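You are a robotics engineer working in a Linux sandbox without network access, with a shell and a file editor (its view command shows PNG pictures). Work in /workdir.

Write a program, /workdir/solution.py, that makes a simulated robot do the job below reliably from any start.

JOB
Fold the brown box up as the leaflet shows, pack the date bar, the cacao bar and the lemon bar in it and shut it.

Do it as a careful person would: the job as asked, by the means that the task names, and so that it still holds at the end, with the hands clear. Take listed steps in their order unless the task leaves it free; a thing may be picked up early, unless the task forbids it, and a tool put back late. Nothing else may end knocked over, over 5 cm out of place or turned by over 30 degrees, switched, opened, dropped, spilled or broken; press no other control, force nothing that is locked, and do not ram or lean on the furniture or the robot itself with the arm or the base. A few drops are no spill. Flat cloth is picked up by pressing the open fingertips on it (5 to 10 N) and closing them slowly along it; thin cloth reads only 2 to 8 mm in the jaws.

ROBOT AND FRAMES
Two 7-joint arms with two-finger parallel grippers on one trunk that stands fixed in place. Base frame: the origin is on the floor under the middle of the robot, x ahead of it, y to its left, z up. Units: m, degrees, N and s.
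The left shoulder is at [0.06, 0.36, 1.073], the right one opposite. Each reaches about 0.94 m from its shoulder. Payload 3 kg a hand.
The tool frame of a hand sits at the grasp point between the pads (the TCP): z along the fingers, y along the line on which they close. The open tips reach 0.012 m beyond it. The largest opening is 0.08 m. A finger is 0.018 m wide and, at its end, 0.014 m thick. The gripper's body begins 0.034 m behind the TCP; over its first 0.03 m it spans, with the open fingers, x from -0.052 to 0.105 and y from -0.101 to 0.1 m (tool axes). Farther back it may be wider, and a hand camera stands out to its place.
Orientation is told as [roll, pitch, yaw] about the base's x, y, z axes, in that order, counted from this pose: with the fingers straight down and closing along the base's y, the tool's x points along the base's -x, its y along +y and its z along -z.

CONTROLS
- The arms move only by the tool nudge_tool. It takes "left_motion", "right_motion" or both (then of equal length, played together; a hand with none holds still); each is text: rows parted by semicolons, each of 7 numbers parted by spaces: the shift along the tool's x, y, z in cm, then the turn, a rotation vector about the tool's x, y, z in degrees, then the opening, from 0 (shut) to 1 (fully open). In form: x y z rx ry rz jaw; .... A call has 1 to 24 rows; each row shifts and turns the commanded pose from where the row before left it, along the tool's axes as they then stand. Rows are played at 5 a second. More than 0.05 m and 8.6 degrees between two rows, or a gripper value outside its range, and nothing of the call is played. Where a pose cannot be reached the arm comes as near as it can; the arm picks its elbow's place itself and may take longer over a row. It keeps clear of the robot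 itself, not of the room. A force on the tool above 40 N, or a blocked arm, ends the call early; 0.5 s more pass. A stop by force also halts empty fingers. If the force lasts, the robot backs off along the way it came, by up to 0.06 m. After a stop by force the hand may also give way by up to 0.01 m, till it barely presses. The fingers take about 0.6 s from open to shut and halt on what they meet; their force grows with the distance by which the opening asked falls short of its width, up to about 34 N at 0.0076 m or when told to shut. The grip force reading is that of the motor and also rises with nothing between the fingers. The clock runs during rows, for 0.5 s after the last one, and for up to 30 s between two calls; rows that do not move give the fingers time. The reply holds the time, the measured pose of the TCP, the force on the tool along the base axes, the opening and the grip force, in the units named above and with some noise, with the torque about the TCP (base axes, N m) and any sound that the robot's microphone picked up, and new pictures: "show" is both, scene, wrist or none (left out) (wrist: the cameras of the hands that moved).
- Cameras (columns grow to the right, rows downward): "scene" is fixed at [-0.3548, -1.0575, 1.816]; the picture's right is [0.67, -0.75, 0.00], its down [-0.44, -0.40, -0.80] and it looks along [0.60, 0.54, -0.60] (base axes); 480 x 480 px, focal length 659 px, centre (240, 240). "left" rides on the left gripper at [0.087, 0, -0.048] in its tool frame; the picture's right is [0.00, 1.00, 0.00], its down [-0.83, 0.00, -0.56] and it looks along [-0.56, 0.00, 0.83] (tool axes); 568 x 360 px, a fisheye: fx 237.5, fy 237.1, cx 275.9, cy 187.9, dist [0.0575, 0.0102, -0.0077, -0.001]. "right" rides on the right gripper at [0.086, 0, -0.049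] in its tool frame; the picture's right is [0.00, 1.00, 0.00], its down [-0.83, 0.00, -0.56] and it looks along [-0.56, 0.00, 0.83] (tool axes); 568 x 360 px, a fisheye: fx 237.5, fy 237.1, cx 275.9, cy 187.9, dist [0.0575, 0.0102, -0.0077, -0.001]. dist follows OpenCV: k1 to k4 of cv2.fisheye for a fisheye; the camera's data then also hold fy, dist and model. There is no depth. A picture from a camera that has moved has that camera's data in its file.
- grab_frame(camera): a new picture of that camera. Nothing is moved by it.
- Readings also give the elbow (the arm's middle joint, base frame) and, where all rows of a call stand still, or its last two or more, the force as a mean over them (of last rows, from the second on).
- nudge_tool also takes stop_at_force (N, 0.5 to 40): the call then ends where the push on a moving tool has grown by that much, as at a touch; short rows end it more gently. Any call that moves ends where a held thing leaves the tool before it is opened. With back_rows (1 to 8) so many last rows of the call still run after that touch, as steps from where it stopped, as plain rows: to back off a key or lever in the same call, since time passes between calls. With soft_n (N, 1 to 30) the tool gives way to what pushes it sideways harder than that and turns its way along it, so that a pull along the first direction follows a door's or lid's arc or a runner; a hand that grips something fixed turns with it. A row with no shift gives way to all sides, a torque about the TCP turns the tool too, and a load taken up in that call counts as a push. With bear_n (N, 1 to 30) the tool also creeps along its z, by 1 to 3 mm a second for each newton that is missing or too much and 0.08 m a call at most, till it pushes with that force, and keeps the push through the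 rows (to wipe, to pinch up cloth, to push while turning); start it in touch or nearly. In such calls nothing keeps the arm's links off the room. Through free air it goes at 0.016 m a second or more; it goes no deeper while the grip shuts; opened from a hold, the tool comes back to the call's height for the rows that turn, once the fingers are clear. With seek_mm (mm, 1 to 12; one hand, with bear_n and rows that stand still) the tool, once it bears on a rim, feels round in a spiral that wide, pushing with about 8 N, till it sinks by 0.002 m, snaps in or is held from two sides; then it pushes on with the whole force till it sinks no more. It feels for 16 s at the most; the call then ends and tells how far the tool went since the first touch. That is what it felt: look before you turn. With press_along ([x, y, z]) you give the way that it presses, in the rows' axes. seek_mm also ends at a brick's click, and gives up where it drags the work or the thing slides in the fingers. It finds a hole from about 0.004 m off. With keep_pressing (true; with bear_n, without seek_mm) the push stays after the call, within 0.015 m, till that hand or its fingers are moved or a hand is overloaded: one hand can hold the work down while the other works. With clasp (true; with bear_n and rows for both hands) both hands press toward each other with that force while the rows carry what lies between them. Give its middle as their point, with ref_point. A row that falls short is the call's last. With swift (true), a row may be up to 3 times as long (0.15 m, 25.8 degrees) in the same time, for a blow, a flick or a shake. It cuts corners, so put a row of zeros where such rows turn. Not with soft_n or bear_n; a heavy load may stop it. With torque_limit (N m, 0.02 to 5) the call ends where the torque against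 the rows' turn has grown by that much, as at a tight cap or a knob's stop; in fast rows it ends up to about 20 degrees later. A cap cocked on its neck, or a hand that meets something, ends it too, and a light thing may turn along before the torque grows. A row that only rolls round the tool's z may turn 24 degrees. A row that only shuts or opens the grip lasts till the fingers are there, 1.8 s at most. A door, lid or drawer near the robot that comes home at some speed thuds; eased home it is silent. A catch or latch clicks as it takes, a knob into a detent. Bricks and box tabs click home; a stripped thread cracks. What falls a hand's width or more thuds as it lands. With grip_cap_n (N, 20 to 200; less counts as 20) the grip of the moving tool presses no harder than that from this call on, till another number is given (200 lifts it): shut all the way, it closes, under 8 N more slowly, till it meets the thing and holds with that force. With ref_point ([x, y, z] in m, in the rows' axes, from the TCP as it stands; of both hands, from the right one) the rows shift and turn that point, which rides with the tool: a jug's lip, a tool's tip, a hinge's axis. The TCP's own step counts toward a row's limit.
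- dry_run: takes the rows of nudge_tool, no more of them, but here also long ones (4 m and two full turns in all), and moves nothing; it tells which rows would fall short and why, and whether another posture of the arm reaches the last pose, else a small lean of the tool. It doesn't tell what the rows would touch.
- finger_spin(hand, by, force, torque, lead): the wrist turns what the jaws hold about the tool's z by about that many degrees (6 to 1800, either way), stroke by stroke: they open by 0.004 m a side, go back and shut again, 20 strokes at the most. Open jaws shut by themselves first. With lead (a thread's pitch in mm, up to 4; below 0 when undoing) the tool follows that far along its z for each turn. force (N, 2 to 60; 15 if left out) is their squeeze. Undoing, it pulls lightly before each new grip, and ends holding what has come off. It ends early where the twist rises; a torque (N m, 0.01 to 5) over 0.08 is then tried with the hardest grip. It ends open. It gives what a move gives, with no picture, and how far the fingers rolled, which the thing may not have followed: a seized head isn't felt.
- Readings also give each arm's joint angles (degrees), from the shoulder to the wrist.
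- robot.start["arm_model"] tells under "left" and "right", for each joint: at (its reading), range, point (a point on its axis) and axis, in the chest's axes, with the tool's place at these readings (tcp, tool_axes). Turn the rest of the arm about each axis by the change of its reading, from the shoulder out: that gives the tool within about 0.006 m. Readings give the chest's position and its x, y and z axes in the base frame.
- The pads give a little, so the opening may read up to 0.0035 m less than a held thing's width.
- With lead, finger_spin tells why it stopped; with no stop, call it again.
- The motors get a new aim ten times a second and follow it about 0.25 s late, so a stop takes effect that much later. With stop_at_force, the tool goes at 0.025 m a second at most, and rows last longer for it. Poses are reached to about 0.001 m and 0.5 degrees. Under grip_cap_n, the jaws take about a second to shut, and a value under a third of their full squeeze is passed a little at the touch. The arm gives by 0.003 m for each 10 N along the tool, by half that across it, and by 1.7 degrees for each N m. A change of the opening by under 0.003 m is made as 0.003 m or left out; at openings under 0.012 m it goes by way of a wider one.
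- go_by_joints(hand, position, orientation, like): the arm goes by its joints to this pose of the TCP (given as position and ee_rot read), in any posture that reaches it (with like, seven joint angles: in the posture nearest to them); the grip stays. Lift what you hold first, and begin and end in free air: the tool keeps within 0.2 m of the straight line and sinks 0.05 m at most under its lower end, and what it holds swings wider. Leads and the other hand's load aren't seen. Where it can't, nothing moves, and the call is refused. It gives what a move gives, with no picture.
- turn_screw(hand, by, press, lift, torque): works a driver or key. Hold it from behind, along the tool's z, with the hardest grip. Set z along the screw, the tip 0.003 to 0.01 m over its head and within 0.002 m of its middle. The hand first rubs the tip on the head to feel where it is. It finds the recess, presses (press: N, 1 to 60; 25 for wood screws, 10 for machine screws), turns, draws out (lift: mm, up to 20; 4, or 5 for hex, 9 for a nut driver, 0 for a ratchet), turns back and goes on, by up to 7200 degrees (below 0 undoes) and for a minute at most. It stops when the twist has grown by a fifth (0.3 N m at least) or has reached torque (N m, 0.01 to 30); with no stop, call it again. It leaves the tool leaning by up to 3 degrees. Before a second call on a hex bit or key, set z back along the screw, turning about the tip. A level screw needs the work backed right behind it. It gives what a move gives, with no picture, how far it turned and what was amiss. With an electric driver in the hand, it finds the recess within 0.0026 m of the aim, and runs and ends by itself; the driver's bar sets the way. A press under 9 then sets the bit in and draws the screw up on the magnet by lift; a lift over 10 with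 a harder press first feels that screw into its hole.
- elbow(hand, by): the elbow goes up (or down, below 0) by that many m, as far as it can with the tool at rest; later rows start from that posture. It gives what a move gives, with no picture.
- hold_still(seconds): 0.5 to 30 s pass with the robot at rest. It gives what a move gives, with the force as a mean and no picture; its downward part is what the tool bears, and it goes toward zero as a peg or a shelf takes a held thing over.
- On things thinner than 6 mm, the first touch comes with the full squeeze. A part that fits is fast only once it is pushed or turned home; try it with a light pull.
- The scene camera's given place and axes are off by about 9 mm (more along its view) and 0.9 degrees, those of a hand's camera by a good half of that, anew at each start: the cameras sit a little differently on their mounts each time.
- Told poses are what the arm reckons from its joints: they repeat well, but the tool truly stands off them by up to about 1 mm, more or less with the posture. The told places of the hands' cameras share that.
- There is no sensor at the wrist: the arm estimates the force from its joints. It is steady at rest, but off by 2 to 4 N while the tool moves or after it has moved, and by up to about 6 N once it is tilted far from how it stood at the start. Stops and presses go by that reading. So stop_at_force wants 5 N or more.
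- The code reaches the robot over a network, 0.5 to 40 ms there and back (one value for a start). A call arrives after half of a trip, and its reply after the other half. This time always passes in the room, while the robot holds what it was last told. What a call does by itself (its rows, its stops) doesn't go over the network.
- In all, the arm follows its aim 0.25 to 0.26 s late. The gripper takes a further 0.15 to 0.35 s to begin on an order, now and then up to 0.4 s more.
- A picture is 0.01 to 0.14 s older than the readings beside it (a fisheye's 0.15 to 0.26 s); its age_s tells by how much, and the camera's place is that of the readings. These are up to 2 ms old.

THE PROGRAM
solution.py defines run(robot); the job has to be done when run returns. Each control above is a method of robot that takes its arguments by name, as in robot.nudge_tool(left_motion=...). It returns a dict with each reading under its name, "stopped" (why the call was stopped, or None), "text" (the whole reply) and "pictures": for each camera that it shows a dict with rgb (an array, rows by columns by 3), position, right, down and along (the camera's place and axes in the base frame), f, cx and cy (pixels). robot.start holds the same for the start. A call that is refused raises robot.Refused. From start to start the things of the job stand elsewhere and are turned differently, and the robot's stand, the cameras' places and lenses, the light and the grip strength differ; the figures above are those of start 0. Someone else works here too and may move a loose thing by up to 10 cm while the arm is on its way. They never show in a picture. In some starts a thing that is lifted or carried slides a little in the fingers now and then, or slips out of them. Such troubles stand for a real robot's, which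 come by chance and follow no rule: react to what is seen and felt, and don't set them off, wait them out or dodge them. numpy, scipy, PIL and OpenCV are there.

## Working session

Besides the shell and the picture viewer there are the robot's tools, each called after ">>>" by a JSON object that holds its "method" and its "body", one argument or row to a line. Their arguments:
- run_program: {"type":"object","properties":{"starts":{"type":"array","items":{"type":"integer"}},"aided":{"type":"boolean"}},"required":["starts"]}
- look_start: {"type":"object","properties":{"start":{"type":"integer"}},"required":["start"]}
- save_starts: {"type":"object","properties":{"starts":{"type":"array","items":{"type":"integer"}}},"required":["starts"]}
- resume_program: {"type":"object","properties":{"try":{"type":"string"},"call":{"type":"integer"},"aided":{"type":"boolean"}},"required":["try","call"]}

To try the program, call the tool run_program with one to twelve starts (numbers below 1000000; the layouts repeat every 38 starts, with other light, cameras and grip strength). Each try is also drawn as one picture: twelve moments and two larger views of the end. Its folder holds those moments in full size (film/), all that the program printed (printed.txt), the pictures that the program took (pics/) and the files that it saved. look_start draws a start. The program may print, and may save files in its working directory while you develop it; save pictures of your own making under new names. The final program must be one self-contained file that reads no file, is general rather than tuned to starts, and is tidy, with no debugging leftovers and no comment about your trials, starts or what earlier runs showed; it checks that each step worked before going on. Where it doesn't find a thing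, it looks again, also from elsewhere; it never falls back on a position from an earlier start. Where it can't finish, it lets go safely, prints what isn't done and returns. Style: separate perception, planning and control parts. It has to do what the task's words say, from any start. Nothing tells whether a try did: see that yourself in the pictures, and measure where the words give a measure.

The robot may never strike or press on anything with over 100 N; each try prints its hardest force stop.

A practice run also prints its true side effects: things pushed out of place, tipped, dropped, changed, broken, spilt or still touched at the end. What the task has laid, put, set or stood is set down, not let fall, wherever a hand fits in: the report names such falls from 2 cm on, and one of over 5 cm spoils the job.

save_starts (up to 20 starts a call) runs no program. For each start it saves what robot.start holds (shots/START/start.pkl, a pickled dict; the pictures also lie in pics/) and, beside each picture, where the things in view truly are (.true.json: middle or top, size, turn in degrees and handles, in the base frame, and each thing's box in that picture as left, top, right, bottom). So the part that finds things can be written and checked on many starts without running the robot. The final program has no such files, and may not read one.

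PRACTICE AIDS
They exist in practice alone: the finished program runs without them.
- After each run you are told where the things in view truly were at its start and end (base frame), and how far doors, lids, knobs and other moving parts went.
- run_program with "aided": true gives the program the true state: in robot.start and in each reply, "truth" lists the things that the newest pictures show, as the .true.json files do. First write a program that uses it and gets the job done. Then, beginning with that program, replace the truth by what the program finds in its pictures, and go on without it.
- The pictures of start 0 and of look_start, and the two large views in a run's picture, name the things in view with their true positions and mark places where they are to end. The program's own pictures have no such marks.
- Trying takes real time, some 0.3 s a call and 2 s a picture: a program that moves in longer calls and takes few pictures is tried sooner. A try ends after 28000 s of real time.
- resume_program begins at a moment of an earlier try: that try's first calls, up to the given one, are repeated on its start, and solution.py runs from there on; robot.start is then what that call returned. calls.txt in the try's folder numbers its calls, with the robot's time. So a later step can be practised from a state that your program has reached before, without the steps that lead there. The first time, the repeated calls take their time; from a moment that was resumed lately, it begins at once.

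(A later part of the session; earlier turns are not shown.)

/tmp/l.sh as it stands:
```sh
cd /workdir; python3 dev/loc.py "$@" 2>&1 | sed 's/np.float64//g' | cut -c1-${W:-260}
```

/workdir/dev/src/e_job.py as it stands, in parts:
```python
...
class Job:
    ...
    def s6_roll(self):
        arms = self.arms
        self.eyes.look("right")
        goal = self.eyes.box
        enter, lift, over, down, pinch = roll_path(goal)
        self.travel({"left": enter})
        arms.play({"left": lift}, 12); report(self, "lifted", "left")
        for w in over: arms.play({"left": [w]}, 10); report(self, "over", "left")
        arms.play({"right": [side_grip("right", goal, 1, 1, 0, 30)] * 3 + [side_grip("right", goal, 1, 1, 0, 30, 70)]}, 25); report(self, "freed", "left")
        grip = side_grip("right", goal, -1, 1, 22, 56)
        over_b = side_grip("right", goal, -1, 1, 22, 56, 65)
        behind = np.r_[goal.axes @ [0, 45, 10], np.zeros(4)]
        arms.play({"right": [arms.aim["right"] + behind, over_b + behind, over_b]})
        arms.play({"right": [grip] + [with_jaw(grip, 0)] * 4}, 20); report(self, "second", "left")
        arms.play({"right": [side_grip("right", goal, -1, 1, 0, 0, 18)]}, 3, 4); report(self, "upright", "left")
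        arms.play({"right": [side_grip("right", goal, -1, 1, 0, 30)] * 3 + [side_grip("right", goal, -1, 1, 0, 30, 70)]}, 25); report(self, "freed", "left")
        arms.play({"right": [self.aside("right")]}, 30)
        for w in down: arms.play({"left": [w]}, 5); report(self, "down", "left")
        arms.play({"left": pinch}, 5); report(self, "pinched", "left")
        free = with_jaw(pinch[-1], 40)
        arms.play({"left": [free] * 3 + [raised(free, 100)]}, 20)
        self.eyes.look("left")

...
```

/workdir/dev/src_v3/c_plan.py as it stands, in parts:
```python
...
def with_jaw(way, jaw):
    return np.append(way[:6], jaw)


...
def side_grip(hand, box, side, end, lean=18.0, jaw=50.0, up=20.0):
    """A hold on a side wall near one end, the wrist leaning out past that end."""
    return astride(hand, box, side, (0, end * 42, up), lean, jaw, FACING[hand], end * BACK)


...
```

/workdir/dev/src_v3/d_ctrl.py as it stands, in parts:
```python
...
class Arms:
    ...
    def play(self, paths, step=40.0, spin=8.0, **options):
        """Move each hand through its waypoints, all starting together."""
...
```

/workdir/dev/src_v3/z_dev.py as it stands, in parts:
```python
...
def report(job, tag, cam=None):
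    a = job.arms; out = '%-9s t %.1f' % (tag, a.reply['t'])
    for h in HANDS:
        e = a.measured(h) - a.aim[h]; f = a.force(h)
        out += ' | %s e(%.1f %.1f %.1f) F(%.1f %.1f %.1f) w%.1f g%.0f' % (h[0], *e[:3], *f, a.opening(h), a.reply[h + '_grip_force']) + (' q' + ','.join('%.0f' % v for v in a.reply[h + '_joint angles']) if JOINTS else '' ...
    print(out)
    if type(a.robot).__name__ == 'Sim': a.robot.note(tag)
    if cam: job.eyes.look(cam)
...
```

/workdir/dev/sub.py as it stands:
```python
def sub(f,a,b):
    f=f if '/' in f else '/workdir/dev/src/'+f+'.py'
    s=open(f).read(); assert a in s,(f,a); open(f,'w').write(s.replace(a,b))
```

>>> {"method": "resume_program", "body": {
  "try": "017_start1",
  "call": 80,
  "aided": true
}}

```text
start 1: the program ran to its end; ended at 159 s after 35 calls; force stops 3, the hardest at 42 N; side effects: bar box inner is still touched; picture: runs/018_start1/film.png
truly, at the start (base frame, m): brown box middle [0.642, -0.163, 0.741], turned 176.0 degrees; date bar middle [0.613, 0.154, 0.749], turned 143.0 degrees; brown box inside top [0.642, -0.164, 0.743], turned 176.0 degrees; cacao bar middle [0.695, 0.129, 0.749], turned 174.0 degrees; lemon bar middle [0.808, 0.141, 0.749], turned -93.0 degrees; brown box right side middle [0.539, -0.156, 0.741], turned to 0.0 degrees (shut 90.0, open 0.0); pothos cutting middle [0.669, 0.285, 0.824], turned -20.0 degrees; brown box right front ear middle [0.546, -0.061, 0.741], turned to -0.0 degrees (shut 90.0, open 0.0); brown box right back ear middle [0.533, -0.248, 0.741], turned to 0.0 degrees (shut 90.0, open 0.0); pothos cutting middle [0.723, 0.285, 0.824], turned 20.0 degrees; brown box front wall middle [0.648, -0.07, 0.741], turned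 to -0.0 degrees (shut 90.0, open 0.0); brown box back wall middle [0.636, -0.256, 0.741], turned to -0.0 degrees (shut 90.0, open 0.0); brown box wall top middle [0.65, -0.045, 0.741], turned to -0.0 degrees (shut 90.0, open 0.0); glass tube middle [0.669, 0.375, 0.813], turned -90.0 degrees; brown box inner wall middle [0.652, -0.02, 0.741], turned to 0.0 degrees (shut 90.0, open 0.0); brown box right lid wing middle [0.537, -0.34, 0.741], turned to 0.0 degrees (shut 90.0, open 0.0)
truly, at the end (base frame, m): brown box middle [0.63, -0.21, 0.741], turned 163.0 degrees; date bar middle [0.613, 0.154, 0.749], turned 143.0 degrees; cacao bar middle [0.695, 0.129, 0.749], turned 174.0 degrees; lemon bar middle [0.808, 0.141, 0.749], turned -93.0 degrees; brown box wall top middle [0.651, -0.138, 0.785], turned to 90.0 degrees (shut 90.0, open 0.0); brown box inner wall middle [0.644, -0.161, 0.786], turned to 6.8 degrees (shut 90.0, open 0.0); brown box front wall middle [0.651, -0.138, 0.763], turned to 80.8 degrees (shut 90.0, open 0.0); brown box left front ear middle [0.702, -0.16, 0.764], turned to 90.5 degrees (shut 90.0, open 0.0); brown box right front ear middle [0.594, -0.133, 0.764], turned to 100.7 degrees (shut 90.0, open 0.0); brown box left side middle [0.709, -0.233, 0.763], turned to 88.1 degrees (shut 90.0, open 0.0); brown box right side middle [0.551, -0.186, 0.763], turned to 87.6 degrees (shut 90.0, open 0.0); brown box left back ear middle [0.666, -0.291, 0.764], turned to 91.9 degrees (shut 90.0, open 0.0); brown box right back ear middle [0.555, -0.257, 0.764], turned to 92.6 degrees (shut 90.0, open 0.0); brown box back wall middle [0.603, -0.299, 0.742], turned to 0.1 degrees (shut 90.0, open 0.0); brown box lid flap middle [0.554, -0.463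, 0.742], turned to 0.0 degrees (shut 90.0, open 0.0); brown box lid middle [0.578, -0.383, 0.742], turned to -0.1 degrees (shut 90.0, open 0.0)
truly, parts that move: brown box right side turns from 90 (shut) to 0 (open) degrees: 0 at the start, 0 to 136 on the way, 87.6 at the end; brown box right front ear turns from 90 (shut) to 0 (open) degrees: -0 at the start, -2.8 to 172 on the way, 100.7 at the end; brown box right back ear turns from 90 (shut) to 0 (open) degrees: 0 at the start, -2.8 to 172.1 on the way, 92.6 at the end; brown box front wall turns from 90 (shut) to 0 (open) degrees: -0 at the start, -0.2 to 91.9 on the way, 80.8 at the end; brown box back wall turns from 90 (shut) to 0 (open) degrees: -0 at the start, -1.3 to 0.8 on the way, 0.1 at the end; brown box wall top turns from 90 (shut) to 0 (open) degrees: -0 at the start, -0 to 90 on the way, 90 at the end; brown box inner wall turns from 90 (shut) to 0 (open) degrees: 0 at the start, 0 to 12.8 on the way, 6.8 at the end; brown box right lid wing turns from 90 (shut) to 0 (open) degrees: 0 at the start, 0 to 0.2 on the way, 0.2 at the end
 iw=10 rbe=93 fw=92 rs=90 lfe=124 rfe=118 ls=73 lbe=92
over      t 139.8 | l e(1.2 -0.9 7.5) F(0.8 3.7 10.7) w31.4 g1 | r e(0.3 -1.9 0.1) F(-1.7 -3.8 6.6) w2.7 g44
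    SEE [0.629, -0.194, 0.741] 163.0 0 wt=68 iw=10 rbe=93 fw=92 rs=90 lfe=128 rfe=117 ls=76 lbe=92
freed     t 141.3 | l e(1.2 -1.1 7.1) F(1.3 3.8 9.9) w31.2 g1 | r e(-0.8 -0.0 -1.8) F(1.5 -0.4 0.4) w29.6 g0
    SEE [0.629, -0.194, 0.741] 163.0 0 wt=70 iw=9 fw=92 lfe=129 rbe=93 rs=90 rfe=116 ls=77 lbe=92
second    t 146.8 | l e(1.3 -1.4 8.8) F(-0.7 2.1 12.5) w31.5 g2 | r e(1.5 -0.8 -2.3) F(3.5 -0.7 2.3) w2.7 g44
    SEE [0.63, -0.198, 0.741] 165.0 0 wt=69 iw=6 fw=90 ls=70 lbe=92 lfe=126 rfe=110 rs=80 rbe=93
upright   t 148.6 | l e(-0.4 -2.3 6.2) F(-0.6 1.1 8.9) w31.5 g2 | r e(0.8 -1.0 -0.7) F(2.0 -0.5 4.7) w2.5 g43
    SEE [0.628, -0.197, 0.741] 164.0 0 wt=75 iw=7 fw=91 ls=90 lbe=92 lfe=99 rfe=115 rs=84 rbe=93
freed     t 150.3 | l e(-0.4 -2.3 5.9) F(-1.0 1.5 8.9) w31.5 g2 | r e(-0.1 -0.1 -2.3) F(-0.9 -0.5 1.0) w29.5 g0
    SEE [0.628, -0.197, 0.741] 164.0 0 wt=75 iw=8 fw=91 lfe=98 lbe=92 ls=87 rfe=115 rs=84 rbe=93
down      t 153.9 | l e(0.3 -2.3 8.7) F(-2.2 4.2 13.8) w31.4 g2 | r e(-0.1 2.0 1.7) F(-0.7 1.0 1.3) w29.5 g0
    SEE [0.628, -0.197, 0.741] 164.0 0 wt=82 iw=11 fw=91 lfe=99 rfe=117 ls=88 rs=89 lbe=92 rbe=93
down      t 154.9 | l e(1.6 -2.5 15.5) F(-5.7 8.7 23.4) w30.8 g0 | r e(-0.3 2.0 2.1) F(-0.8 0.3 1.0) w29.5 g0
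    SEE [0.629, -0.198, 0.741] 164.0 0 wt=85 iw=13 fw=91 lfe=99 rfe=118 ls=89 rs=92 lbe=92 rbe=93
  > stopped in row 2 (left hand): the force on the tool passed its limit at 42 N (the readings are from after the stop); the commanded pose is now the measured one
down      t 156.0 | l e(0.0 0.0 0.0) F(-1.3 3.9 7.5) w30.8 g0 | r e(-0.1 1.5 1.8) F(0.5 -0.2 0.6) w29.5 g0
    SEE [0.63, -0.201, 0.741] 164.0 0 wt=82 iw=8 fw=91 lfe=99 rfe=114 ls=88 rs=88 lbe=92 rbe=93
  > stopped in row 7 (left hand): the force on the tool passed its limit at 42 N (the readings are from after the stop); the commanded pose is now the measured one
pinched   t 157.9 | l e(0.0 0.0 0.0) F(0.4 2.1 6.3) w27.4 g4 | r e(0.4 1.9 1.5) F(0.5 0.0 -0.1) w29.5 g0
    SEE [0.629, -0.208, 0.741] 164.0 0 wt=88 iw=6 fw=87 lfe=94 rfe=108 ls=88 rs=88 lbe=92 rbe=93
  > stopped in row 4 (left hand): the force on the tool passed its limit at 41 N (the readings are from after the stop); the commanded pose is now the measured one
    SEE [0.63, -0.21, 0.741] 163.0 0 wt=90 iw=7 fw=81 lfe=90 rfe=101 ls=88 rs=88 lbe=92 rbe=93
```

```bash
cd /workdir; head -16 runs/018_start1/printed.txt | cut -c1-200; ls runs/018_start1/pics | head -40
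```

```text
== s6_roll
    SEE [0.628, -0.189, 0.741] 165.0 0 rbe=93 rs=90 rfe=92 lbe=92 fw=38 wt=1 ls=66 lfe=92
lifted    t 135.2 | l e(-0.1 0.6 0.2) F(2.0 3.8 0.5) w31.0 g0 | r e(0.3 -0.1 -0.1) F(-0.3 0.7 7.8) w2.5 g44
    SEE [0.629, -0.19, 0.741] 164.0 0 rbe=93 iw=3 wt=4 rs=90 fw=86 lfe=92 rfe=92 ls=66 lbe=92
over      t 136.2 | l e(0.8 0.9 -0.0) F(2.3 5.1 -0.6) w30.6 g0 | r e(0.4 -0.6 -0.1) F(-2.1 -1.6 7.9) w2.5 g43
    SEE [0.629, -0.191, 0.742] 164.0 0 rbe=93 iw=9 wt=11 rs=90 fw=91 lfe=94 rfe=96 ls=66 lbe=92
over      t 137.1 | l e(1.4 1.9 -0.0) F(3.3 6.5 1.0) w30.6 g0 | r e(0.2 -1.1 0.0) F(-3.0 -2.7 8.8) w2.5 g44
    SEE [0.629, -0.193, 0.742] 164.0 0 wt=24 iw=12 rbe=93 rs=90 fw=92 lfe=100 rfe=113 ls=66 lbe=92
over      t 138.1 | l e(1.3 1.6 1.2) F(3.6 7.0 1.9) w30.6 g0 | r e(0.2 -1.5 0.0) F(-2.6 -2.8 7.8) w2.7 g44
    SEE [0.629, -0.194, 0.741] 163.0 0 wt=43 iw=12 rbe=93 fw=92 rs=90 lfe=109 rfe=116 ls=67 lbe=92
over      t 139.0 | l e(2.1 2.0 5.5) F(2.2 8.6 8.4) w30.8 g0 | r e(0.3 -1.9 0.1) F(-2.0 -3.3 7.2) w2.7 g44
    SEE [0.629, -0.194, 0.741] 163.0 0 wt=63 iw=10 rbe=93 fw=92 rs=90 lfe=124 rfe=118 ls=73 lbe=92
over      t 139.8 | l e(1.2 -0.9 7.5) F(0.8 3.7 10.7) w31.4 g1 | r e(0.3 -1.9 0.1) F(-1.7 -3.8 6.6) w2.7 g44
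    SEE [0.629, -0.194, 0.741] 163.0 0 wt=68 iw=10 rbe=93 fw=92 rs=90 lfe=128 rfe=117 ls=76 lbe=92
freed     t 141.3 | l e(1.2 -1.1 7.1) F(1.3 3.8 9.9) w31.2 g1 | r e(-0.8 -0.0 -1.8) F(1.5 -0.4 0.4) w29.6 g0
    SEE [0.629, -0.194, 0.741] 163.0 0 wt=70 iw=9 fw=92 lfe=129 rbe=93 rs=90 rfe=116 ls=77 lbe=92
100_right.json
100_right.png
101_right.json
101_right.png
106_left.json
106_left.png
108_left.json
108_left.png
110_left.json
110_left.png
113_left.json
113_left.png
115_left.json
115_left.png
117_left.json
117_left.png
119_left.json
119_left.png
123_left.json
123_left.png
125_left.json
125_left.png
127_left.json
127_left.png
130_left.json
130_left.png
133_left.json
133_left.png
135_left.json
135_left.png
137_left.json
137_left.png
139_left.json
139_left.png
```

```bash
cd /workdir; for r in runs/0*; do echo $r $(grep -o -E '\b(rs|ls)=[0-9]+' $r/printed.txt | cut -d= -f2 | sort -n | tail -1) $(grep -o -E '\bfw=[0-9]+' $r/printed.txt | cut -d= -f2 | sort -n | tail -1); done; cut -c1-220 runs/006_start1/printed.txt | head -40
```

```text
runs/003_start26
runs/004_start26
runs/005_start26
runs/006_start1
runs/007_start1
runs/008_start1
runs/009_start1
runs/010_start1
runs/011_start1
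runs/012_start1
runs/012_start19
runs/012_start9
runs/013_start1
runs/013_start19
runs/013_start9
runs/014_start1
runs/014_start37
runs/015_start1
runs/015_start3
runs/016_start1 137 86
runs/016_start11 137 82
runs/017_start1 136 92
runs/017_start9
runs/018_start1 92 92
above t 6.0 l: err [ 0.0807 -0.209   0.0401] F [ 1.  -0.4  1.8] r: err [-0.1142  0.1757  0.2   ] F [-1.5 -1.1  1. ]
z 6 t 6.7 l: err [ 0.0807 -0.409   2.7401] F [-1.1  0.4  7.1] r: err [-0.2142  0.1757  0.2   ] F [-1.3 -0.9  1. ]
   tipL z 0.7487401053596174
z 5 t 7.4 l: err [ 0.0807 -0.409   3.5401] F [ 0.  -1.5  7.5] r: err [-0.2142  0.0757  0.2   ] F [-1.2 -0.9  1.1]
   tipL z 0.7485401053596175
z 4 t 8.2 l: err [ 0.3807 -0.209   4.3401] F [-0.2 -1.6  8.9] r: err [-0.2142  0.1757  0.2   ] F [-1.2 -0.9  1.1]
   tipL z 0.7483401053596175
z 3 t 8.9 l: err [ 0.3807 -0.209   5.2401] F [-0.5 -1.6  9.5] r: err [-0.3142  0.1757  0.2   ] F [-1.3 -0.8  1.2]
   tipL z 0.7482401053596175
z 2 t 9.6 l: err [ 0.4807 -0.209   5.6401] F [-1.  -1.8 11.3] r: err [-0.3142  0.1757  0.2   ] F [-1.2 -0.9  1.1]
   tipL z 0.7476401053596174
 t 11.8 l: err [ 0.4807 -0.109   5.6401] F [-0.6 -2.  11.6] r: err [-0.702  -0.4755  0.5   ] F [-0.3 -1.3  1.4]
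x 137 t 12.6 l: err [ 0.4807 -0.109   5.6401] F [-0.5 -1.7 11.2] r: err [-0.7947  0.0337  0.3   ] F [-0.3 -1.2  1.8]
x 136 t 13.3 l: err [ 0.4807 -0.109   5.6401] F [-0.3 -1.7 11.2] r: err [-0.7922 -0.3965  0.4   ] F [-1.1 -0.6  1. ]
x 135 t 14.0 l: err [ 0.4807 -0.109   5.6401] F [-0.6 -1.9 11. ] r: err [-0.9898  0.2733  0.8   ] F [-0.5  0.  -0.1]
x 134 t 14.7 l: err [ 0.5807 -0.109   5.6401] F [-0.7 -1.2 11. ] r: err [ 0.1126 -0.157  -0.1   ] F [-0.3  0.   0.1]
x 133 t 15.5 l: err [ 0.4807 -0.009   5.6401] F [-0.6 -1.5 11.5] r: err [-0.5849  0.1128  0.6   ] F [-1.   1.1  0.1]
x 132 t 16.2 l: err [ 0.5807 -0.009   5.6401] F [-0.5 -1.4 11.5] r: err [-0.7825 -0.2175  0.7   ] F [-2.4  0.8 -0.5]
pre | box [0.643, -0.163, 0.742] 176.0 0 {'right side': -0.0, 'front wall': -0.1, 'right back ear': 0.0, 'wall top': -0.2, 'left side': 0.0, 'left front ear': -0.0, 'inner wall': 0.2, 'right front ear': -0.0, 'back wall'
a 5 t 17.2 l: err [0.6807 0.191  5.6401] F [-0.2 -1.4 11.3] r: err [-0.44    0.0935 -0.017 ] F [ 0.2  1.2 -0.4]
 | box [0.643, -0.162, 0.742] 176.0 0 {'right side': 0.7, 'front wall': -0.1, 'right back ear': 0.0, 'wall top': -0.2, 'left side': 0.0, 'left front ear': -0.0, 'inner wall': 0.2, 'right front ear': -0.0, 'back wall': -0
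a 10 t 18.2 l: err [0.6807 0.191  5.6401] F [-0.2 -1.6 11.1] r: err [-0.3114  0.0265 -0.0064] F [-0.4  0.1  1.6]
 | box [0.643, -0.162, 0.742] 176.0 0 {'right side': 0.7, 'front wall': -0.1, 'right back ear': 0.0, 'wall top': -0.2, 'left side': 0.0, 'left front ear': -0.0, 'inner wall': 0.2, 'right front ear': -0.0, 'back wall': -0
a 20 t 19.5 l: err [0.6807 0.191  5.6401] F [-0.5 -1.4 11.4] r: err [-0.4792 -0.3429 -0.0938] F [-2.3 -1.2  0.6]
 | box [0.643, -0.162, 0.742] 176.0 0 {'front wall': -0.1, 'right side': 0.7, 'right back ear': 0.0, 'wall top': -0.2, 'left side': 0.0, 'left front ear': -0.0, 'inner wall': 0.2, 'right front ear': -0.0, 'back wall': -0
a 30 t 20.9 l: err [0.6807 0.191  5.6401] F [-0.5 -1.1 11.1] r: err [-0.1289  0.1704 -0.15  ] F [-0.8 -1.5  0.5]
 | box [0.643, -0.162, 0.742] 176.0 0 {'front wall': -0.1, 'right side': 0.7, 'right back ear': 0.0, 'wall top': -0.2, 'left side': 0.0, 'left front ear': -0.0, 'inner wall': 0.2, 'right front ear': -0.0, 'back wall': -0
a 45 t 22.6 l: err [0.6807 0.191  5.6401] F [-0.8 -0.7 11.5] r: err [ 0.192  -0.1696 -0.2449] F [-0.4 -0.6  0.3]
 | box [0.643, -0.162, 0.742] 176.0 0 {'front wall': -0.1, 'right side': 0.7, 'right back ear': 0.0, 'wall top': -0.2, 'left side': -0.0, 'left front ear': -0.0, 'inner wall': 0.2, 'right front ear': -0.0, 'back wall': -
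```

```bash
cd /workdir; for r in runs/0*; do echo $r $(grep -o -E "(right|left) side'?: ?[0-9.]+" $r/printed.txt | grep -o -E '[0-9.]+$' | sort -n | tail -3) ; done; grep -n "side'\?: \?1[3-9][0-9]" runs/0{06,07,08,09,10,11}*/printed.txt | cut -c1-260 | head -30
```

```text
runs/003_start26
runs/004_start26
runs/005_start26 0.0 0.0
runs/006_start1 0.7 0.7 0.7
runs/007_start1 0.6 0.6 1.3
runs/008_start1
runs/009_start1
runs/010_start1 0.1 0.1 0.9
runs/011_start1 0.0 0.0 70.6
runs/012_start1
runs/012_start19
runs/012_start9
runs/013_start1
runs/013_start19
runs/013_start9
runs/014_start1
runs/014_start37
runs/015_start1 140.1 144.0 146.6
runs/015_start3 123.0 123.0 123.1
runs/016_start1
runs/016_start11
runs/017_start1
runs/017_start9
runs/018_start1
```

```bash
cd /workdir; cut -c1-250 runs/015_start1/printed.txt | head -70; cut -c1-200 runs/014_start1/printed.txt | head -30
```

```text
== s0_drag
dragged   t 6.9 | l e(-0.1 0.4 -0.7) F(-0.3 1.0 -0.7) w80.0 g0 q16,6,14,130,-2,44,-59 | r e(2.9 0.4 5.9) F(3.9 0.5 11.4) w80.0 g0 q15,36,2,120,-2,24,19
    SEE [0.618, -0.162, 0.741] 176.0 0 {}
== s1_side
entered   t 15.4 | l e(-0.0 -0.0 -0.5) F(-0.1 1.8 -2.3) w0.0 g34 q68,49,-22,108,-51,9,102 | r e(0.6 -0.1 9.0) F(-6.6 -1.7 20.3) w0.0 g32 q-11,44,23,109,-3,32,-103
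lifted    t 17.1 | l e(-1.4 1.2 -1.2) F(-4.3 2.8 -3.9) w0.0 g34 q64,44,-19,109,-49,12,95 | r e(3.7 -0.7 9.0) F(-0.3 0.1 17.5) w0.0 g32 q-11,44,23,109,-3,32,-103
over      t 18.3 | l e(-0.9 -0.2 -0.1) F(-4.8 1.6 0.7) w0.0 g34 q51,44,-6,105,-39,18,79 | r e(3.8 -0.6 9.0) F(0.1 0.1 17.5) w0.0 g32 q-11,44,23,109,-3,32,-103
    SEE [0.624, -0.161, 0.741] 175.0 0 {'right side': 97.1, 'left back ear': 1.6}
over      t 19.2 | l e(-1.3 -0.6 1.5) F(-5.1 1.4 1.7) w0.0 g34 q48,44,-3,103,-36,20,75 | r e(3.8 -0.5 9.0) F(0.5 0.5 17.5) w0.0 g32 q-11,44,23,109,-3,32,-103
    SEE [0.624, -0.161, 0.741] 175.0 0 {'right side': 111.9, 'left back ear': 1.6}
over      t 20.2 | l e(-1.8 -0.1 0.1) F(-5.1 0.3 0.9) w0.0 g34 q45,46,0,100,-34,23,71 | r e(3.8 -0.5 9.0) F(0.5 0.6 17.4) w0.0 g32 q-11,44,23,109,-3,32,-103
    SEE [0.624, -0.161, 0.741] 175.0 0 {'right side': 129.6, 'left back ear': 1.6}
over      t 21.3 | l e(-3.6 -0.5 2.5) F(-11.1 4.0 6.3) w0.0 g34 q42,47,3,98,-31,25,67 | r e(4.6 -1.1 8.8) F(1.7 -1.6 17.4) w0.0 g32 q-11,44,23,109,-3,32,-103
    SEE [0.625, -0.161, 0.741] 175.0 0 {'right side': 140.1, 'right front ear': -10.1, 'left back ear': 1.4, 'right back ear': -10.1}
  > left hand out of reach, approached as far as the arm can: row 3 (row 3: the arm would meet the other arm; short by 0.003 m and 1.0 degrees)
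over      t 22.5 | l e(0.0 0.0 0.0) F(-12.0 4.1 11.8) w0.0 g34 q40,48,4,96,-30,27,64 | r e(5.3 -2.1 9.0) F(4.4 -2.0 16.4) w0.0 g32 q-11,44,23,109,-3,32,-103
    SEE [0.627, -0.162, 0.741] 174.0 0 {'right side': 146.6, 'right front ear': -27.2, 'left back ear': 1.4, 'right back ear': -27.2}
== s2_turn
gripped   t 30.0 | l e(3.7 1.1 -6.8) F(-0.7 -0.2 0.1) w0.0 g34 q-2,8,31,130,-6,44,-56 | r e(-0.7 -0.4 0.6) F(0.0 -0.1 1.8) w2.5 g44 q9,29,10,132,-14,20,-53
carried   t 33.4 | l e(3.7 1.2 -6.8) F(0.1 0.7 -0.7) w0.0 g34 q-2,8,31,130,-6,44,-56 | r e(0.1 -0.2 0.0) F(-0.8 -1.2 1.2) w2.5 g44 q-22,31,27,133,-36,23,-146
    SEE [0.536, -0.2, 0.742] -90.0 0 {'right side': 76.8, 'right back ear': -9.9, 'right front ear': -9.8}
== s3_side
entered   t 42.1 | l e(2.3 2.0 -6.9) F(-0.4 2.4 0.0) w0.0 g34 q5,54,35,120,1,-2,-67 | r e(0.8 0.2 8.9) F(-4.7 -1.1 19.7) w0.0 g31 q-9,34,19,130,-16,18,-68
lifted    t 43.9 | l e(2.9 4.5 -6.0) F(-2.1 9.1 -0.9) w0.0 g34 q6,48,36,121,3,2,-64 | r e(2.8 -2.5 8.5) F(-0.4 -6.0 18.8) w0.0 g31 q-9,34,19,130,-16,18,-68
over      t 45.6 | l e(2.4 4.0 -7.1) F(-3.9 6.9 -0.8) w0.0 g34 q20,46,24,111,1,14,-55 | r e(3.4 -2.6 8.9) F(2.5 -6.3 17.9) w0.0 g30 q-9,34,19,130,-16,17,-68
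    SEE [0.538, -0.204, 0.741] -89.0 0 {'left side': 94.2, 'right side': 76.7, 'right back ear': -9.8, 'left back ear': 1.1, 'right front ear': -9.8}
over      t 46.7 | l e(1.9 3.2 -6.4) F(-4.9 6.8 2.3) w0.0 g34 q24,47,21,106,0,18,-53 | r e(3.5 -2.5 8.9) F(1.9 -7.0 18.6) w0.0 g31 q-9,34,19,130,-16,17,-68
    SEE [0.539, -0.203, 0.741] -89.0 0 {'left side': 118.5, 'right side': 76.7, 'right back ear': -9.8, 'left back ear': 1.1, 'right front ear': -9.8}
over      t 47.9 | l e(1.4 5.0 -5.6) F(-6.1 10.8 3.8) w0.0 g34 q27,48,18,102,-1,22,-50 | r e(3.8 -2.4 8.9) F(3.5 -6.0 17.1) w0.0 g30 q-9,34,19,129,-16,17,-68
    SEE [0.539, -0.203, 0.741] -90.0 0 {'left side': 136.3, 'right side': 76.7, 'right back ear': -9.8, 'left back ear': -3.1, 'left front ear': -3.1, 'right front ear': -9.8}
over      t 49.0 | l e(2.3 8.2 -2.6) F(-10.8 20.1 13.1) w0.0 g34 q30,48,16,99,-3,26,-48 | r e(4.5 -4.6 8.8) F(4.0 -11.0 15.6) w0.0 g31 q-9,34,19,129,-16,17,-68
    SEE [0.541, -0.206, 0.741] -91.0 0 {'left side': 144.0, 'right side': 76.7, 'right back ear': -9.8, 'left back ear': -19.3, 'left front ear': -19.3, 'right front ear': -9.8}
== s0_drag
dragged   t 6.5 | l e(0.0 0.4 -0.6) F(-0.4 1.9 -0.1) w80.0 g0 | r e(3.1 0.3 6.0) F(2.9 0.0 12.8) w80.0 g0
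    SEE [0.627, -0.162, 0.741] 176.0 0 {}
== s1_side
  > right hand out of reach, approached as far as the arm can: row 7 (row 7: joint 6 at its end (1 is at the shoulder); short by 0.007 m and 0.0 degrees)
entered   t 14.2 | l e(1.8 -0.7 9.9) F(-5.4 2.6 17.1) w0.0 g34 | r e(-14.1 0.9 8.1) F(-0.1 0.3 -0.3) w0.0 g32
lifted    t 15.9 | l e(1.8 -0.7 9.9) F(-5.4 3.0 17.7) w0.0 g35 | r e(-14.7 0.9 8.3) F(-0.7 -0.8 -0.8) w0.0 g32
over      t 17.0 | l e(1.9 -0.7 9.9) F(-5.7 3.0 17.9) w0.0 g34 | r e(-14.4 1.1 7.9) F(-0.5 0.4 -0.5) w0.0 g33
    SEE [0.628, -0.163, 0.741] 176.0 0 {}
over      t 18.1 | l e(1.9 -0.7 9.9) F(-4.9 2.5 17.0) w0.0 g34 | r e(-14.0 1.1 7.7) F(-0.9 -0.2 2.7) w0.0 g32
    SEE [0.628, -0.163, 0.741] 176.0 0 {}
over      t 19.1 | l e(2.0 -0.7 9.9) F(-5.1 2.6 17.7) w0.0 g34 | r e(-14.1 1.3 7.5) F(-1.1 -0.6 -0.1) w0.0 g32
    SEE [0.628, -0.163, 0.741] 176.0 0 {}
over      t 20.2 | l e(2.0 -0.8 9.9) F(-4.7 3.1 17.2) w0.0 g34 | r e(-14.4 1.2 7.3) F(-1.0 -1.1 0.9) w0.0 g32
    SEE [0.628, -0.163, 0.741] 176.0 0 {}
over      t 21.4 | l e(2.1 -0.8 9.9) F(-4.5 1.2 16.9) w0.0 g34 | r e(-14.6 0.8 7.6) F(-0.3 -1.7 0.5) w0.0 g32
    SEE [0.629, -0.163, 0.741] 176.0 0 {}
over      t 22.5 | l e(2.1 -0.8 9.9) F(-4.1 2.0 16.8) w0.0 g34 | r e(-14.2 0.8 8.5) F(0.1 0.0 2.1) w0.0 g32
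    SEE [0.629, -0.163, 0.741] 176.0 0 {}
== s2_turn
gripped   t 30.0 | l e(0.0 0.6 -1.0) F(-0.7 -0.1 -0.6) w0.0 g34 | r e(-14.3 1.0 7.7) F(-1.0 -1.2 1.6) w0.0 g34
carried   t 33.4 | l e(-0.2 0.3 -0.9) F(-0.5 0.4 -1.9) w0.0 g34 | r e(-14.0 0.9 8.0) F(-0.9 -1.3 1.2) w0.0 g34
    SEE [0.628, -0.162, 0.742] 176.0 0 {}
== s3_side
  > left hand out of reach, approached as far as the arm can: row 9 (row 9: the arm is stretched; short by 0.021 m and 5.0 degrees)
entered   t 42.6 | l e(-79.9 102.9 44.4) F(-0.2 1.1 0.1) w0.0 g34 | r e(-33.9 -63.5 62.5) F(-0.3 -0.8 0.5) w0.0 g30
lifted    t 44.3 | l e(-82.5 80.6 37.6) F(0.0 1.2 -0.5) w0.0 g34 | r e(-33.9 -63.5 62.5) F(-0.2 -0.7 0.6) w0.0 g31
over      t 46.0 | l e(-64.9 70.5 25.4) F(0.3 0.6 -0.1) w0.0 g34 | r e(-33.9 -63.4 62.5) F(-1.1 -1.1 0.9) w0.0 g30
    SEE [0.628, -0.162, 0.742] 176.0 0 {}
over      t 47.2 | l e(-58.7 68.0 21.6) F(-0.5 0.4 0.1) w0.0 g34 | r e(-33.9 -63.5 62.5) F(-1.0 -0.9 0.8) w0.0 g30
```

```bash
cd /workdir; python3 - <<'E'
import sys,re; sys.path.insert(0,'dev')
from sub import sub
s=open('dev/src/e_job.py').read()
a=s.index('        for w in over: arms.play'); b=s.index('        for w in down:')
s=s[:a]+'''        arms.play({"left": over[:-1]}, 10); report(self, "over", "left")
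        behind = np.r_[goal.axes @ [0, 45, 10], np.zeros(4)]
        for side, lean in ((-1, 22), (1, 6)):
            free = side_grip("right", goal, -side, 1, 0, 30, 70)
            above = side_grip("right", goal, side, 1, lean, 56, 65)
            grip = side_grip("right", goal, side, 1, lean, 56)
            arms.play({"right": [with_jaw(arms.aim["right"], 30)] * 3 + [free]}, 25); report(self, "freed", "left")
            arms.play({"right": [free + behind, above + behind, above]})
            arms.play({"right": [grip] + [with_jaw(grip, 0)] * 4}, 20); report(self, "second", "left")
            arms.play({"right": [side_grip("right", goal, side, 1, 0, 0, 18)]}, 3, 4); report(self, "upright", "left")
            if side < 0:
                arms.play({"left": over[-1:]}, 5); report(self, "over", "left")
        arms.play({"right": [with_jaw(arms.aim["right"], 30)] * 3 + [side_grip("right", goal, 1, 1, 0, 30, 70)]}, 25); report(self, "freed", "left")
'''+s[b:]
open('dev/src/e_job.py','w').write(s)
E
W=200 bash /tmp/l.sh 1 6 6 | tail -32;  python3 dev/loc.py build 6 6
```

```text
lifted    t 119.8 | l e(0.9 1.4 -0.2) F(1.3 2.0 -0.3) w30.9 g1 | r e(0.7 -0.7 2.9) F(0.5 -1.6 5.1) w3.0 g32
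    SEE [(0.6279), (-0.1911), (0.7415)] 164.8 0.0 rs=90 ls=62 rfe=90 lfe=90 rbe=90 lbe=90 fw=87 wt=3 iw=2
over      t 121.9 | l e(3.2 4.2 5.7) F(0.2 8.9 9.3) w30.8 g2 | r e(0.6 -2.3 2.8) F(-0.1 -4.2 5.2) w3.0 g32
    SEE [(0.628), (-0.1938), (0.7415)] 164.1 0.0 rs=90 ls=66 rfe=90 lfe=129 rbe=90 lbe=90 fw=90 wt=68 iw=6
freed     t 123.6 | l e(2.4 0.8 6.1) F(0.3 2.9 8.7) w31.1 g1 | r e(-0.2 -0.1 -0.2) F(-0.6 -0.2 -0.4) w30.0 g0
    SEE [(0.6272), (-0.1973), (0.7415)] 164.0 0.0 rs=88 ls=66 rfe=90 lfe=127 rbe=90 lbe=90 fw=90 wt=67 iw=5
second    t 127.8 | l e(1.0 -0.9 6.0) F(-1.1 0.6 8.3) w31.2 g2 | r e(0.5 0.2 -0.0) F(1.1 0.8 1.4) w3.3 g33
    SEE [(0.6257), (-0.199), (0.7415)] 165.3 0.0 rs=88 ls=68 rfe=91 lfe=126 rbe=90 lbe=90 fw=90 wt=68 iw=5
upright   t 129.5 | l e(1.0 -1.0 5.3) F(-0.9 0.3 6.7) w31.2 g2 | r e(0.5 0.3 2.0) F(1.0 0.3 3.4) w3.0 g32
    SEE [(0.6256), (-0.1991), (0.7415)] 165.4 0.0 rs=88 ls=90 rfe=91 lfe=90 rbe=90 lbe=90 fw=90 wt=69 iw=5
over      t 130.2 | l e(0.8 -1.9 6.0) F(-0.8 -2.5 8.6) w31.2 g2 | r e(0.5 0.3 2.0) F(1.0 0.2 3.7) w3.0 g32
    SEE [(0.6256), (-0.1991), (0.7415)] 165.4 0.0 rs=88 ls=90 rfe=90 lfe=90 rbe=90 lbe=90 fw=87 wt=81 iw=5
freed     t 131.9 | l e(0.9 -1.6 5.9) F(-1.0 -2.5 8.2) w31.2 g2 | r e(-0.2 0.1 -0.2) F(0.4 0.4 0.2) w30.0 g0
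    SEE [(0.6256), (-0.1991), (0.7415)] 165.4 0.0 rs=88 ls=88 rfe=90 lfe=90 rbe=90 lbe=90 fw=87 wt=82 iw=6
second    t 136.1 | l e(0.7 -1.2 6.3) F(-1.8 -1.2 8.9) w31.2 g2 | r e(0.8 -0.1 0.3) F(1.6 0.6 1.8) w3.9 g34
    SEE [(0.6246), (-0.1991), (0.7415)] 165.0 0.0 rs=87 ls=87 rfe=90 lfe=90 rbe=90 lbe=90 fw=86 wt=80 iw=6
upright   t 137.0 | l e(0.7 -1.3 5.9) F(-1.3 -1.6 8.5) w31.2 g2 | r e(-0.7 0.3 2.2) F(-3.0 0.4 5.0) w3.0 g32
    SEE [(0.6246), (-0.1991), (0.7415)] 165.0 0.0 rs=90 ls=88 rfe=90 lfe=90 rbe=90 lbe=90 fw=86 wt=81 iw=7
freed     t 138.7 | l e(0.9 -1.2 5.8) F(-1.4 -1.2 8.2) w31.2 g2 | r e(-0.2 -0.1 -0.2) F(0.8 -0.1 -0.3) w30.0 g0
    SEE [(0.6246), (-0.1991), (0.7415)] 165.0 0.0 rs=88 ls=88 rfe=90 lfe=90 rbe=90 lbe=90 fw=86 wt=81 iw=7
down      t 139.4 | l e(0.9 -1.4 7.4) F(-2.0 0.6 10.9) w31.2 g1 | r e(-0.1 -0.1 -0.0) F(0.6 0.1 -0.0) w30.0 g0
    SEE [(0.6246), (-0.1991), (0.7415)] 165.0 0.0 rs=89 ls=89 rfe=92 lfe=92 rbe=90 lbe=90 fw=88 wt=92 iw=7
down      t 140.3 | l e(1.4 -0.8 7.9) F(-0.5 1.3 11.0) w31.0 g0 | r e(-0.1 -0.1 -0.0) F(0.5 -0.3 -0.1) w30.0 g0
    SEE [(0.6247), (-0.1991), (0.7415)] 165.0 0.0 rs=90 ls=90 rfe=90 lfe=90 rbe=90 lbe=90 fw=89 wt=97 iw=26
down      t 141.2 | l e(2.7 0.7 10.3) F(-0.6 6.6 14.5) w31.1 g1 | r e(-2.2 -4.9 -4.0) F(-0.9 -6.7 -5.2) w30.0 g0
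    SEE [(0.6249), (-0.1988), (0.7415)] 165.0 0.0 rs=90 ls=90 rfe=90 lfe=90 rbe=90 lbe=90 fw=88 wt=96 iw=43
  > sound: click
pinched   t 142.9 | l e(1.1 -2.6 5.5) F(-0.1 -3.1 6.1) w9.4 g34 | r e(-0.1 -0.1 -0.0) F(0.7 -0.2 -0.0) w30.0 g0
    SEE [(0.6259), (-0.1929), (0.7416)] 165.2 0.1 rs=89 ls=89 rfe=90 lfe=90 rbe=90 lbe=89 fw=90 wt=90 iw=90
    SEE [(0.6259), (-0.1928), (0.7416)] 165.2 0.1 rs=89 ls=89 rfe=90 lfe=90 rbe=90 lbe=89 fw=90 wt=90 iw=90
   -- hand gap (0, 140.5, 'left_body', 'right_body') arm gap (35, 140.7, (5, 6), '48,69,-15,53,17,59,18', '13,18,4,139,29,18,-85') touch {('left_body', 'right_body'): ((11.7), 140.7)} maxF 15
sim t 145 real 7 {'right side': 89.2, 'left side': 89.2, 'right front ear': 89.8, 'left front ear': 89.8, 'right back ear': 89.6, 'left back ear': 89.3, 'front wall': 89.6, 'wall top': 90.3, 'inner wa
```

>>> {"method": "resume_program", "body": {
  "try": "017_start1",
  "call": 80,
  "aided": true
}}

```text
start 1: the program ran to its end; ended at 170 s after 35 calls; force stops 0; side effects: none; picture: runs/019_start1/film.png
truly, at the start (base frame, m): brown box middle [0.642, -0.163, 0.741], turned 176.0 degrees; date bar middle [0.613, 0.154, 0.749], turned 143.0 degrees; brown box inside top [0.642, -0.164, 0.743], turned 176.0 degrees; cacao bar middle [0.695, 0.129, 0.749], turned 174.0 degrees; lemon bar middle [0.808, 0.141, 0.749], turned -93.0 degrees; brown box right side middle [0.539, -0.156, 0.741], turned to 0.0 degrees (shut 90.0, open 0.0); pothos cutting middle [0.669, 0.285, 0.824], turned -20.0 degrees; brown box right front ear middle [0.546, -0.061, 0.741], turned to -0.0 degrees (shut 90.0, open 0.0); brown box right back ear middle [0.533, -0.248, 0.741], turned to 0.0 degrees (shut 90.0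, open 0.0); pothos cutting middle [0.723, 0.285, 0.824], turned 20.0 degrees; brown box front wall middle [0.648, -0.07, 0.741], turned to -0.0 degrees (shut 90.0, open 0.0); brown box back wall middle [0.636, -0.256, 0.741], turned to -0.0 degrees (shut 90.0, open 0.0); brown box wall top middle [0.65, -0.045, 0.741], turned to -0.0 degrees (shut 90.0, open 0.0); glass tube middle [0.669, 0.375, 0.813], turned -90.0 degrees; brown box inner wall middle [0.652, -0.02, 0.741], turned to 0.0 degrees (shut 90.0, open 0.0); brown box right lid wing middle [0.537, -0.34, 0.741], turned to 0.0 degrees (shut 90.0, open 0.0)
truly, at the end (base frame, m): brown box middle [0.631, -0.182, 0.741], turned 165.0 degrees; date bar middle [0.613, 0.154, 0.749], turned 143.0 degrees; brown box inside top [0.63, -0.183, 0.743], turned 165.0 degrees; cacao bar middle [0.695, 0.129, 0.749], turned 174.0 degrees; lemon bar middle [0.808, 0.141, 0.749], turned -93.0 degrees; brown box right back ear middle [0.549, -0.23, 0.77], turned to 92.4 degrees (shut 90.0, open 0.0); brown box right side middle [0.544, -0.159, 0.762], turned to 68.3 degrees (shut 90.0, open 0.0); brown box inner wall middle [0.65, -0.107, 0.794], turned to 38.7 degrees (shut 90.0, open 0.0); brown box wall top middle [0.655, -0.089, 0.779], turned to 56.0 degrees (shut 90.0, open 0.0); brown box left front ear middle [0.711, -0.13, 0.771], turned to 85.8 degrees (shut 90.0, open 0.0); brown box front wall middle [0.652, -0.1, 0.759], turned to 52.9 degrees (shut 90.0, open 0.0); brown box back wall middle [0.607, -0.272, 0.742], turned to 0.0 degrees (shut 90.0, open 0.0); brown box right front ear middle [0.586, -0.098, 0.771], turned to 85.7 degrees (shut 90.0, open 0.0); brown box left side middle [0.717, -0.204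, 0.762], turned to 68.5 degrees (shut 90.0, open 0.0); brown box right lid wing middle [0.494, -0.336, 0.742], turned to 0.2 degrees (shut 90.0, open 0.0); brown box left back ear middle [0.678, -0.264, 0.77], turned to 91.7 degrees (shut 90.0, open 0.0)
truly, parts that move: brown box right side turns from 90 (shut) to 0 (open) degrees: 0 at the start, 0 to 91.9 on the way, 68.3 at the end; brown box right front ear turns from 90 (shut) to 0 (open) degrees: -0 at the start, -0 to 117.7 on the way, 85.7 at the end; brown box right back ear turns from 90 (shut) to 0 (open) degrees: 0 at the start, 0 to 92.9 on the way, 92.4 at the end; brown box front wall turns from 90 (shut) to 0 (open) degrees: -0 at the start, -0 to 92.7 on the way, 52.9 at the end; brown box back wall turns from 90 (shut) to 0 (open) degrees: -0 at the start, -0 to 0.1 on the way, 0 at the end; brown box wall top turns from 90 (shut) to 0 (open) degrees: -0 at the start, -0 to 98.4 on the way, 56 at the end; brown box inner wall turns from 90 (shut) to 0 (open) degrees: 0 at the start, 0 to 66.1 on the way, 38.7 at the end; brown box right lid wing turns from 90 (shut) to 0 (open) degrees: 0 at the start, 0 to 0.2 on the way, 0.2 at the end
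0.8 0.3 -2.6) F(0.0 -1.1 0.4) w29.5 g0
    SEE [0.628, -0.197, 0.741] 163.0 0 wt=64 iw=9 fw=92 lfe=123 rbe=93 rs=89 rfe=114 ls=73 lbe=92
second    t 145.7 | l e(-0.1 -1.8 6.4) F(-1.2 1.9 6.8) w31.5 g2 | r e(0.6 -0.6 -2.3) F(3.6 -2.7 0.5) w2.7 g44
    SEE [0.628, -0.201, 0.741] 165.0 0 wt=63 iw=7 ls=70 fw=91 lbe=92 lfe=121 rfe=106 rs=80 rbe=93
upright   t 147.4 | l e(-0.7 -2.1 5.0) F(-2.4 1.2 5.8) w31.5 g2 | r e(0.6 -1.1 -0.6) F(3.5 -2.2 3.6) w2.5 g44
    SEE [0.627, -0.2, 0.741] 165.0 0 wt=66 iw=8 ls=90 fw=91 lbe=92 lfe=95 rfe=108 rs=81 rbe=93
over      t 148.3 | l e(-0.8 -2.0 5.7) F(-3.7 0.1 8.8) w31.5 g2 | r e(0.6 -1.1 -0.6) F(2.2 -2.2 4.4) w2.5 g44
    SEE [0.627, -0.2, 0.741] 165.0 0 wt=79 iw=8 fw=86 ls=90 lbe=92 lfe=92 rfe=108 rs=84 rbe=93
freed     t 150.8 | l e(-0.6 -1.7 5.5) F(-3.0 0.6 8.2) w31.5 g3 | r e(-0.2 0.2 -2.4) F(-0.1 -0.9 -0.1) w29.5 g0
    SEE [0.627, -0.2, 0.741] 165.0 0 wt=80 iw=8 fw=86 lfe=93 ls=86 lbe=92 rfe=107 rs=85 rbe=93
second    t 156.3 | l e(-0.1 -1.8 5.1) F(-3.6 2.5 8.4) w31.4 g2 | r e(0.1 -0.6 -2.5) F(1.0 -1.8 0.6) w2.7 g44
    SEE [0.625, -0.201, 0.741] 163.0 0 wt=82 iw=8 fw=84 rs=85 rbe=93 lfe=91 rfe=105 ls=86 lbe=92
upright   t 157.3 | l e(-0.1 -1.4 3.5) F(-2.8 2.1 5.2) w31.4 g2 | r e(-0.1 -0.2 -0.2) F(-0.9 -2.3 5.0) w2.7 g44
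    SEE [0.626, -0.2, 0.741] 164.0 0 wt=87 iw=8 fw=85 rs=90 rbe=93 lfe=92 rfe=92 ls=88 lbe=92
freed     t 159.8 | l e(0.0 -1.3 3.4) F(-1.3 1.6 4.0) w31.4 g1 | r e(-0.6 0.2 -2.1) F(-0.4 1.8 1.0) w29.5 g0
    SEE [0.626, -0.2, 0.741] 164.0 0 wt=88 iw=8 fw=84 lfe=91 rs=88 rbe=93 rfe=92 ls=88 lbe=92
down      t 160.7 | l e(-0.1 -2.3 5.6) F(-0.4 0.8 8.5) w31.4 g1 | r e(-0.6 -0.0 -2.1) F(0.0 0.0 0.6) w29.5 g0
    SEE [0.626, -0.2, 0.741] 164.0 0 wt=95 fw=87 iw=10 lfe=93 rs=90 rbe=93 rfe=94 ls=90 lbe=92
down      t 161.6 | l e(0.5 -2.5 8.8) F(-2.8 2.2 13.8) w31.2 g1 | r e(-0.7 0.3 -1.9) F(-0.1 -0.4 1.1) w29.5 g0
    SEE [0.627, -0.2, 0.741] 164.0 0 wt=98 fw=89 iw=22 lfe=94 rs=92 rbe=93 rfe=94 ls=92 lbe=92
down      t 163.7 | l e(3.0 -0.3 5.9) F(4.2 4.2 8.5) w31.2 g0 | r e(-2.0 -1.7 -4.3) F(-2.3 -5.1 -1.5) w29.5 g0
    SEE [0.63, -0.192, 0.741] 165.0 0 wt=98 iw=36 fw=89 lfe=92 rbe=93 rs=92 rfe=92 ls=92 lbe=92
pinched   t 165.9 | l e(0.2 -3.0 4.1) F(-0.8 -0.6 4.9) w16.9 g44 | r e(-0.6 0.2 -2.1) F(1.3 -1.6 0.9) w29.5 g0
    SEE [0.63, -0.188, 0.741] 165.0 0 wt=92 iw=66 fw=90 lfe=91 rbe=92 rfe=91 rs=89 ls=89 lbe=92
    SEE [0.631, -0.182, 0.741] 165.0 0 rbe=92 rs=68 iw=39 wt=56 lfe=86 fw=53 rfe=86 ls=68 lbe=92
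```

```bash
cd /workdir; ls runs/019_start1/pics | tail -12; ls runs/019_start1/film; python3 - <<'E'
import cv2,glob,numpy as np
f=sorted(glob.glob('runs/019_start1/pics/*_left.png'))[-4:]
ims=[cv2.resize(cv2.imread(x),None,fx=1.4,fy=1.4) for x in f]
cv2.imwrite('dev/v/a.png',np.vstack([np.hstack(ims[:2]),np.hstack(ims[2:])]))
E
```

```text
130_left.json
130_left.png
132_left.json
132_left.png
134_left.json
134_left.png
136_left.json
136_left.png
138_left.json
138_left.png
141_left.json
141_left.png
00_128s.png
01_135s.png
02_135s.png
03_143s.png
04_143s.png
05_151s.png
06_151s.png
07_160s.png
08_160s.png
09_170s.png
10_170s.png
11_170s.png
```

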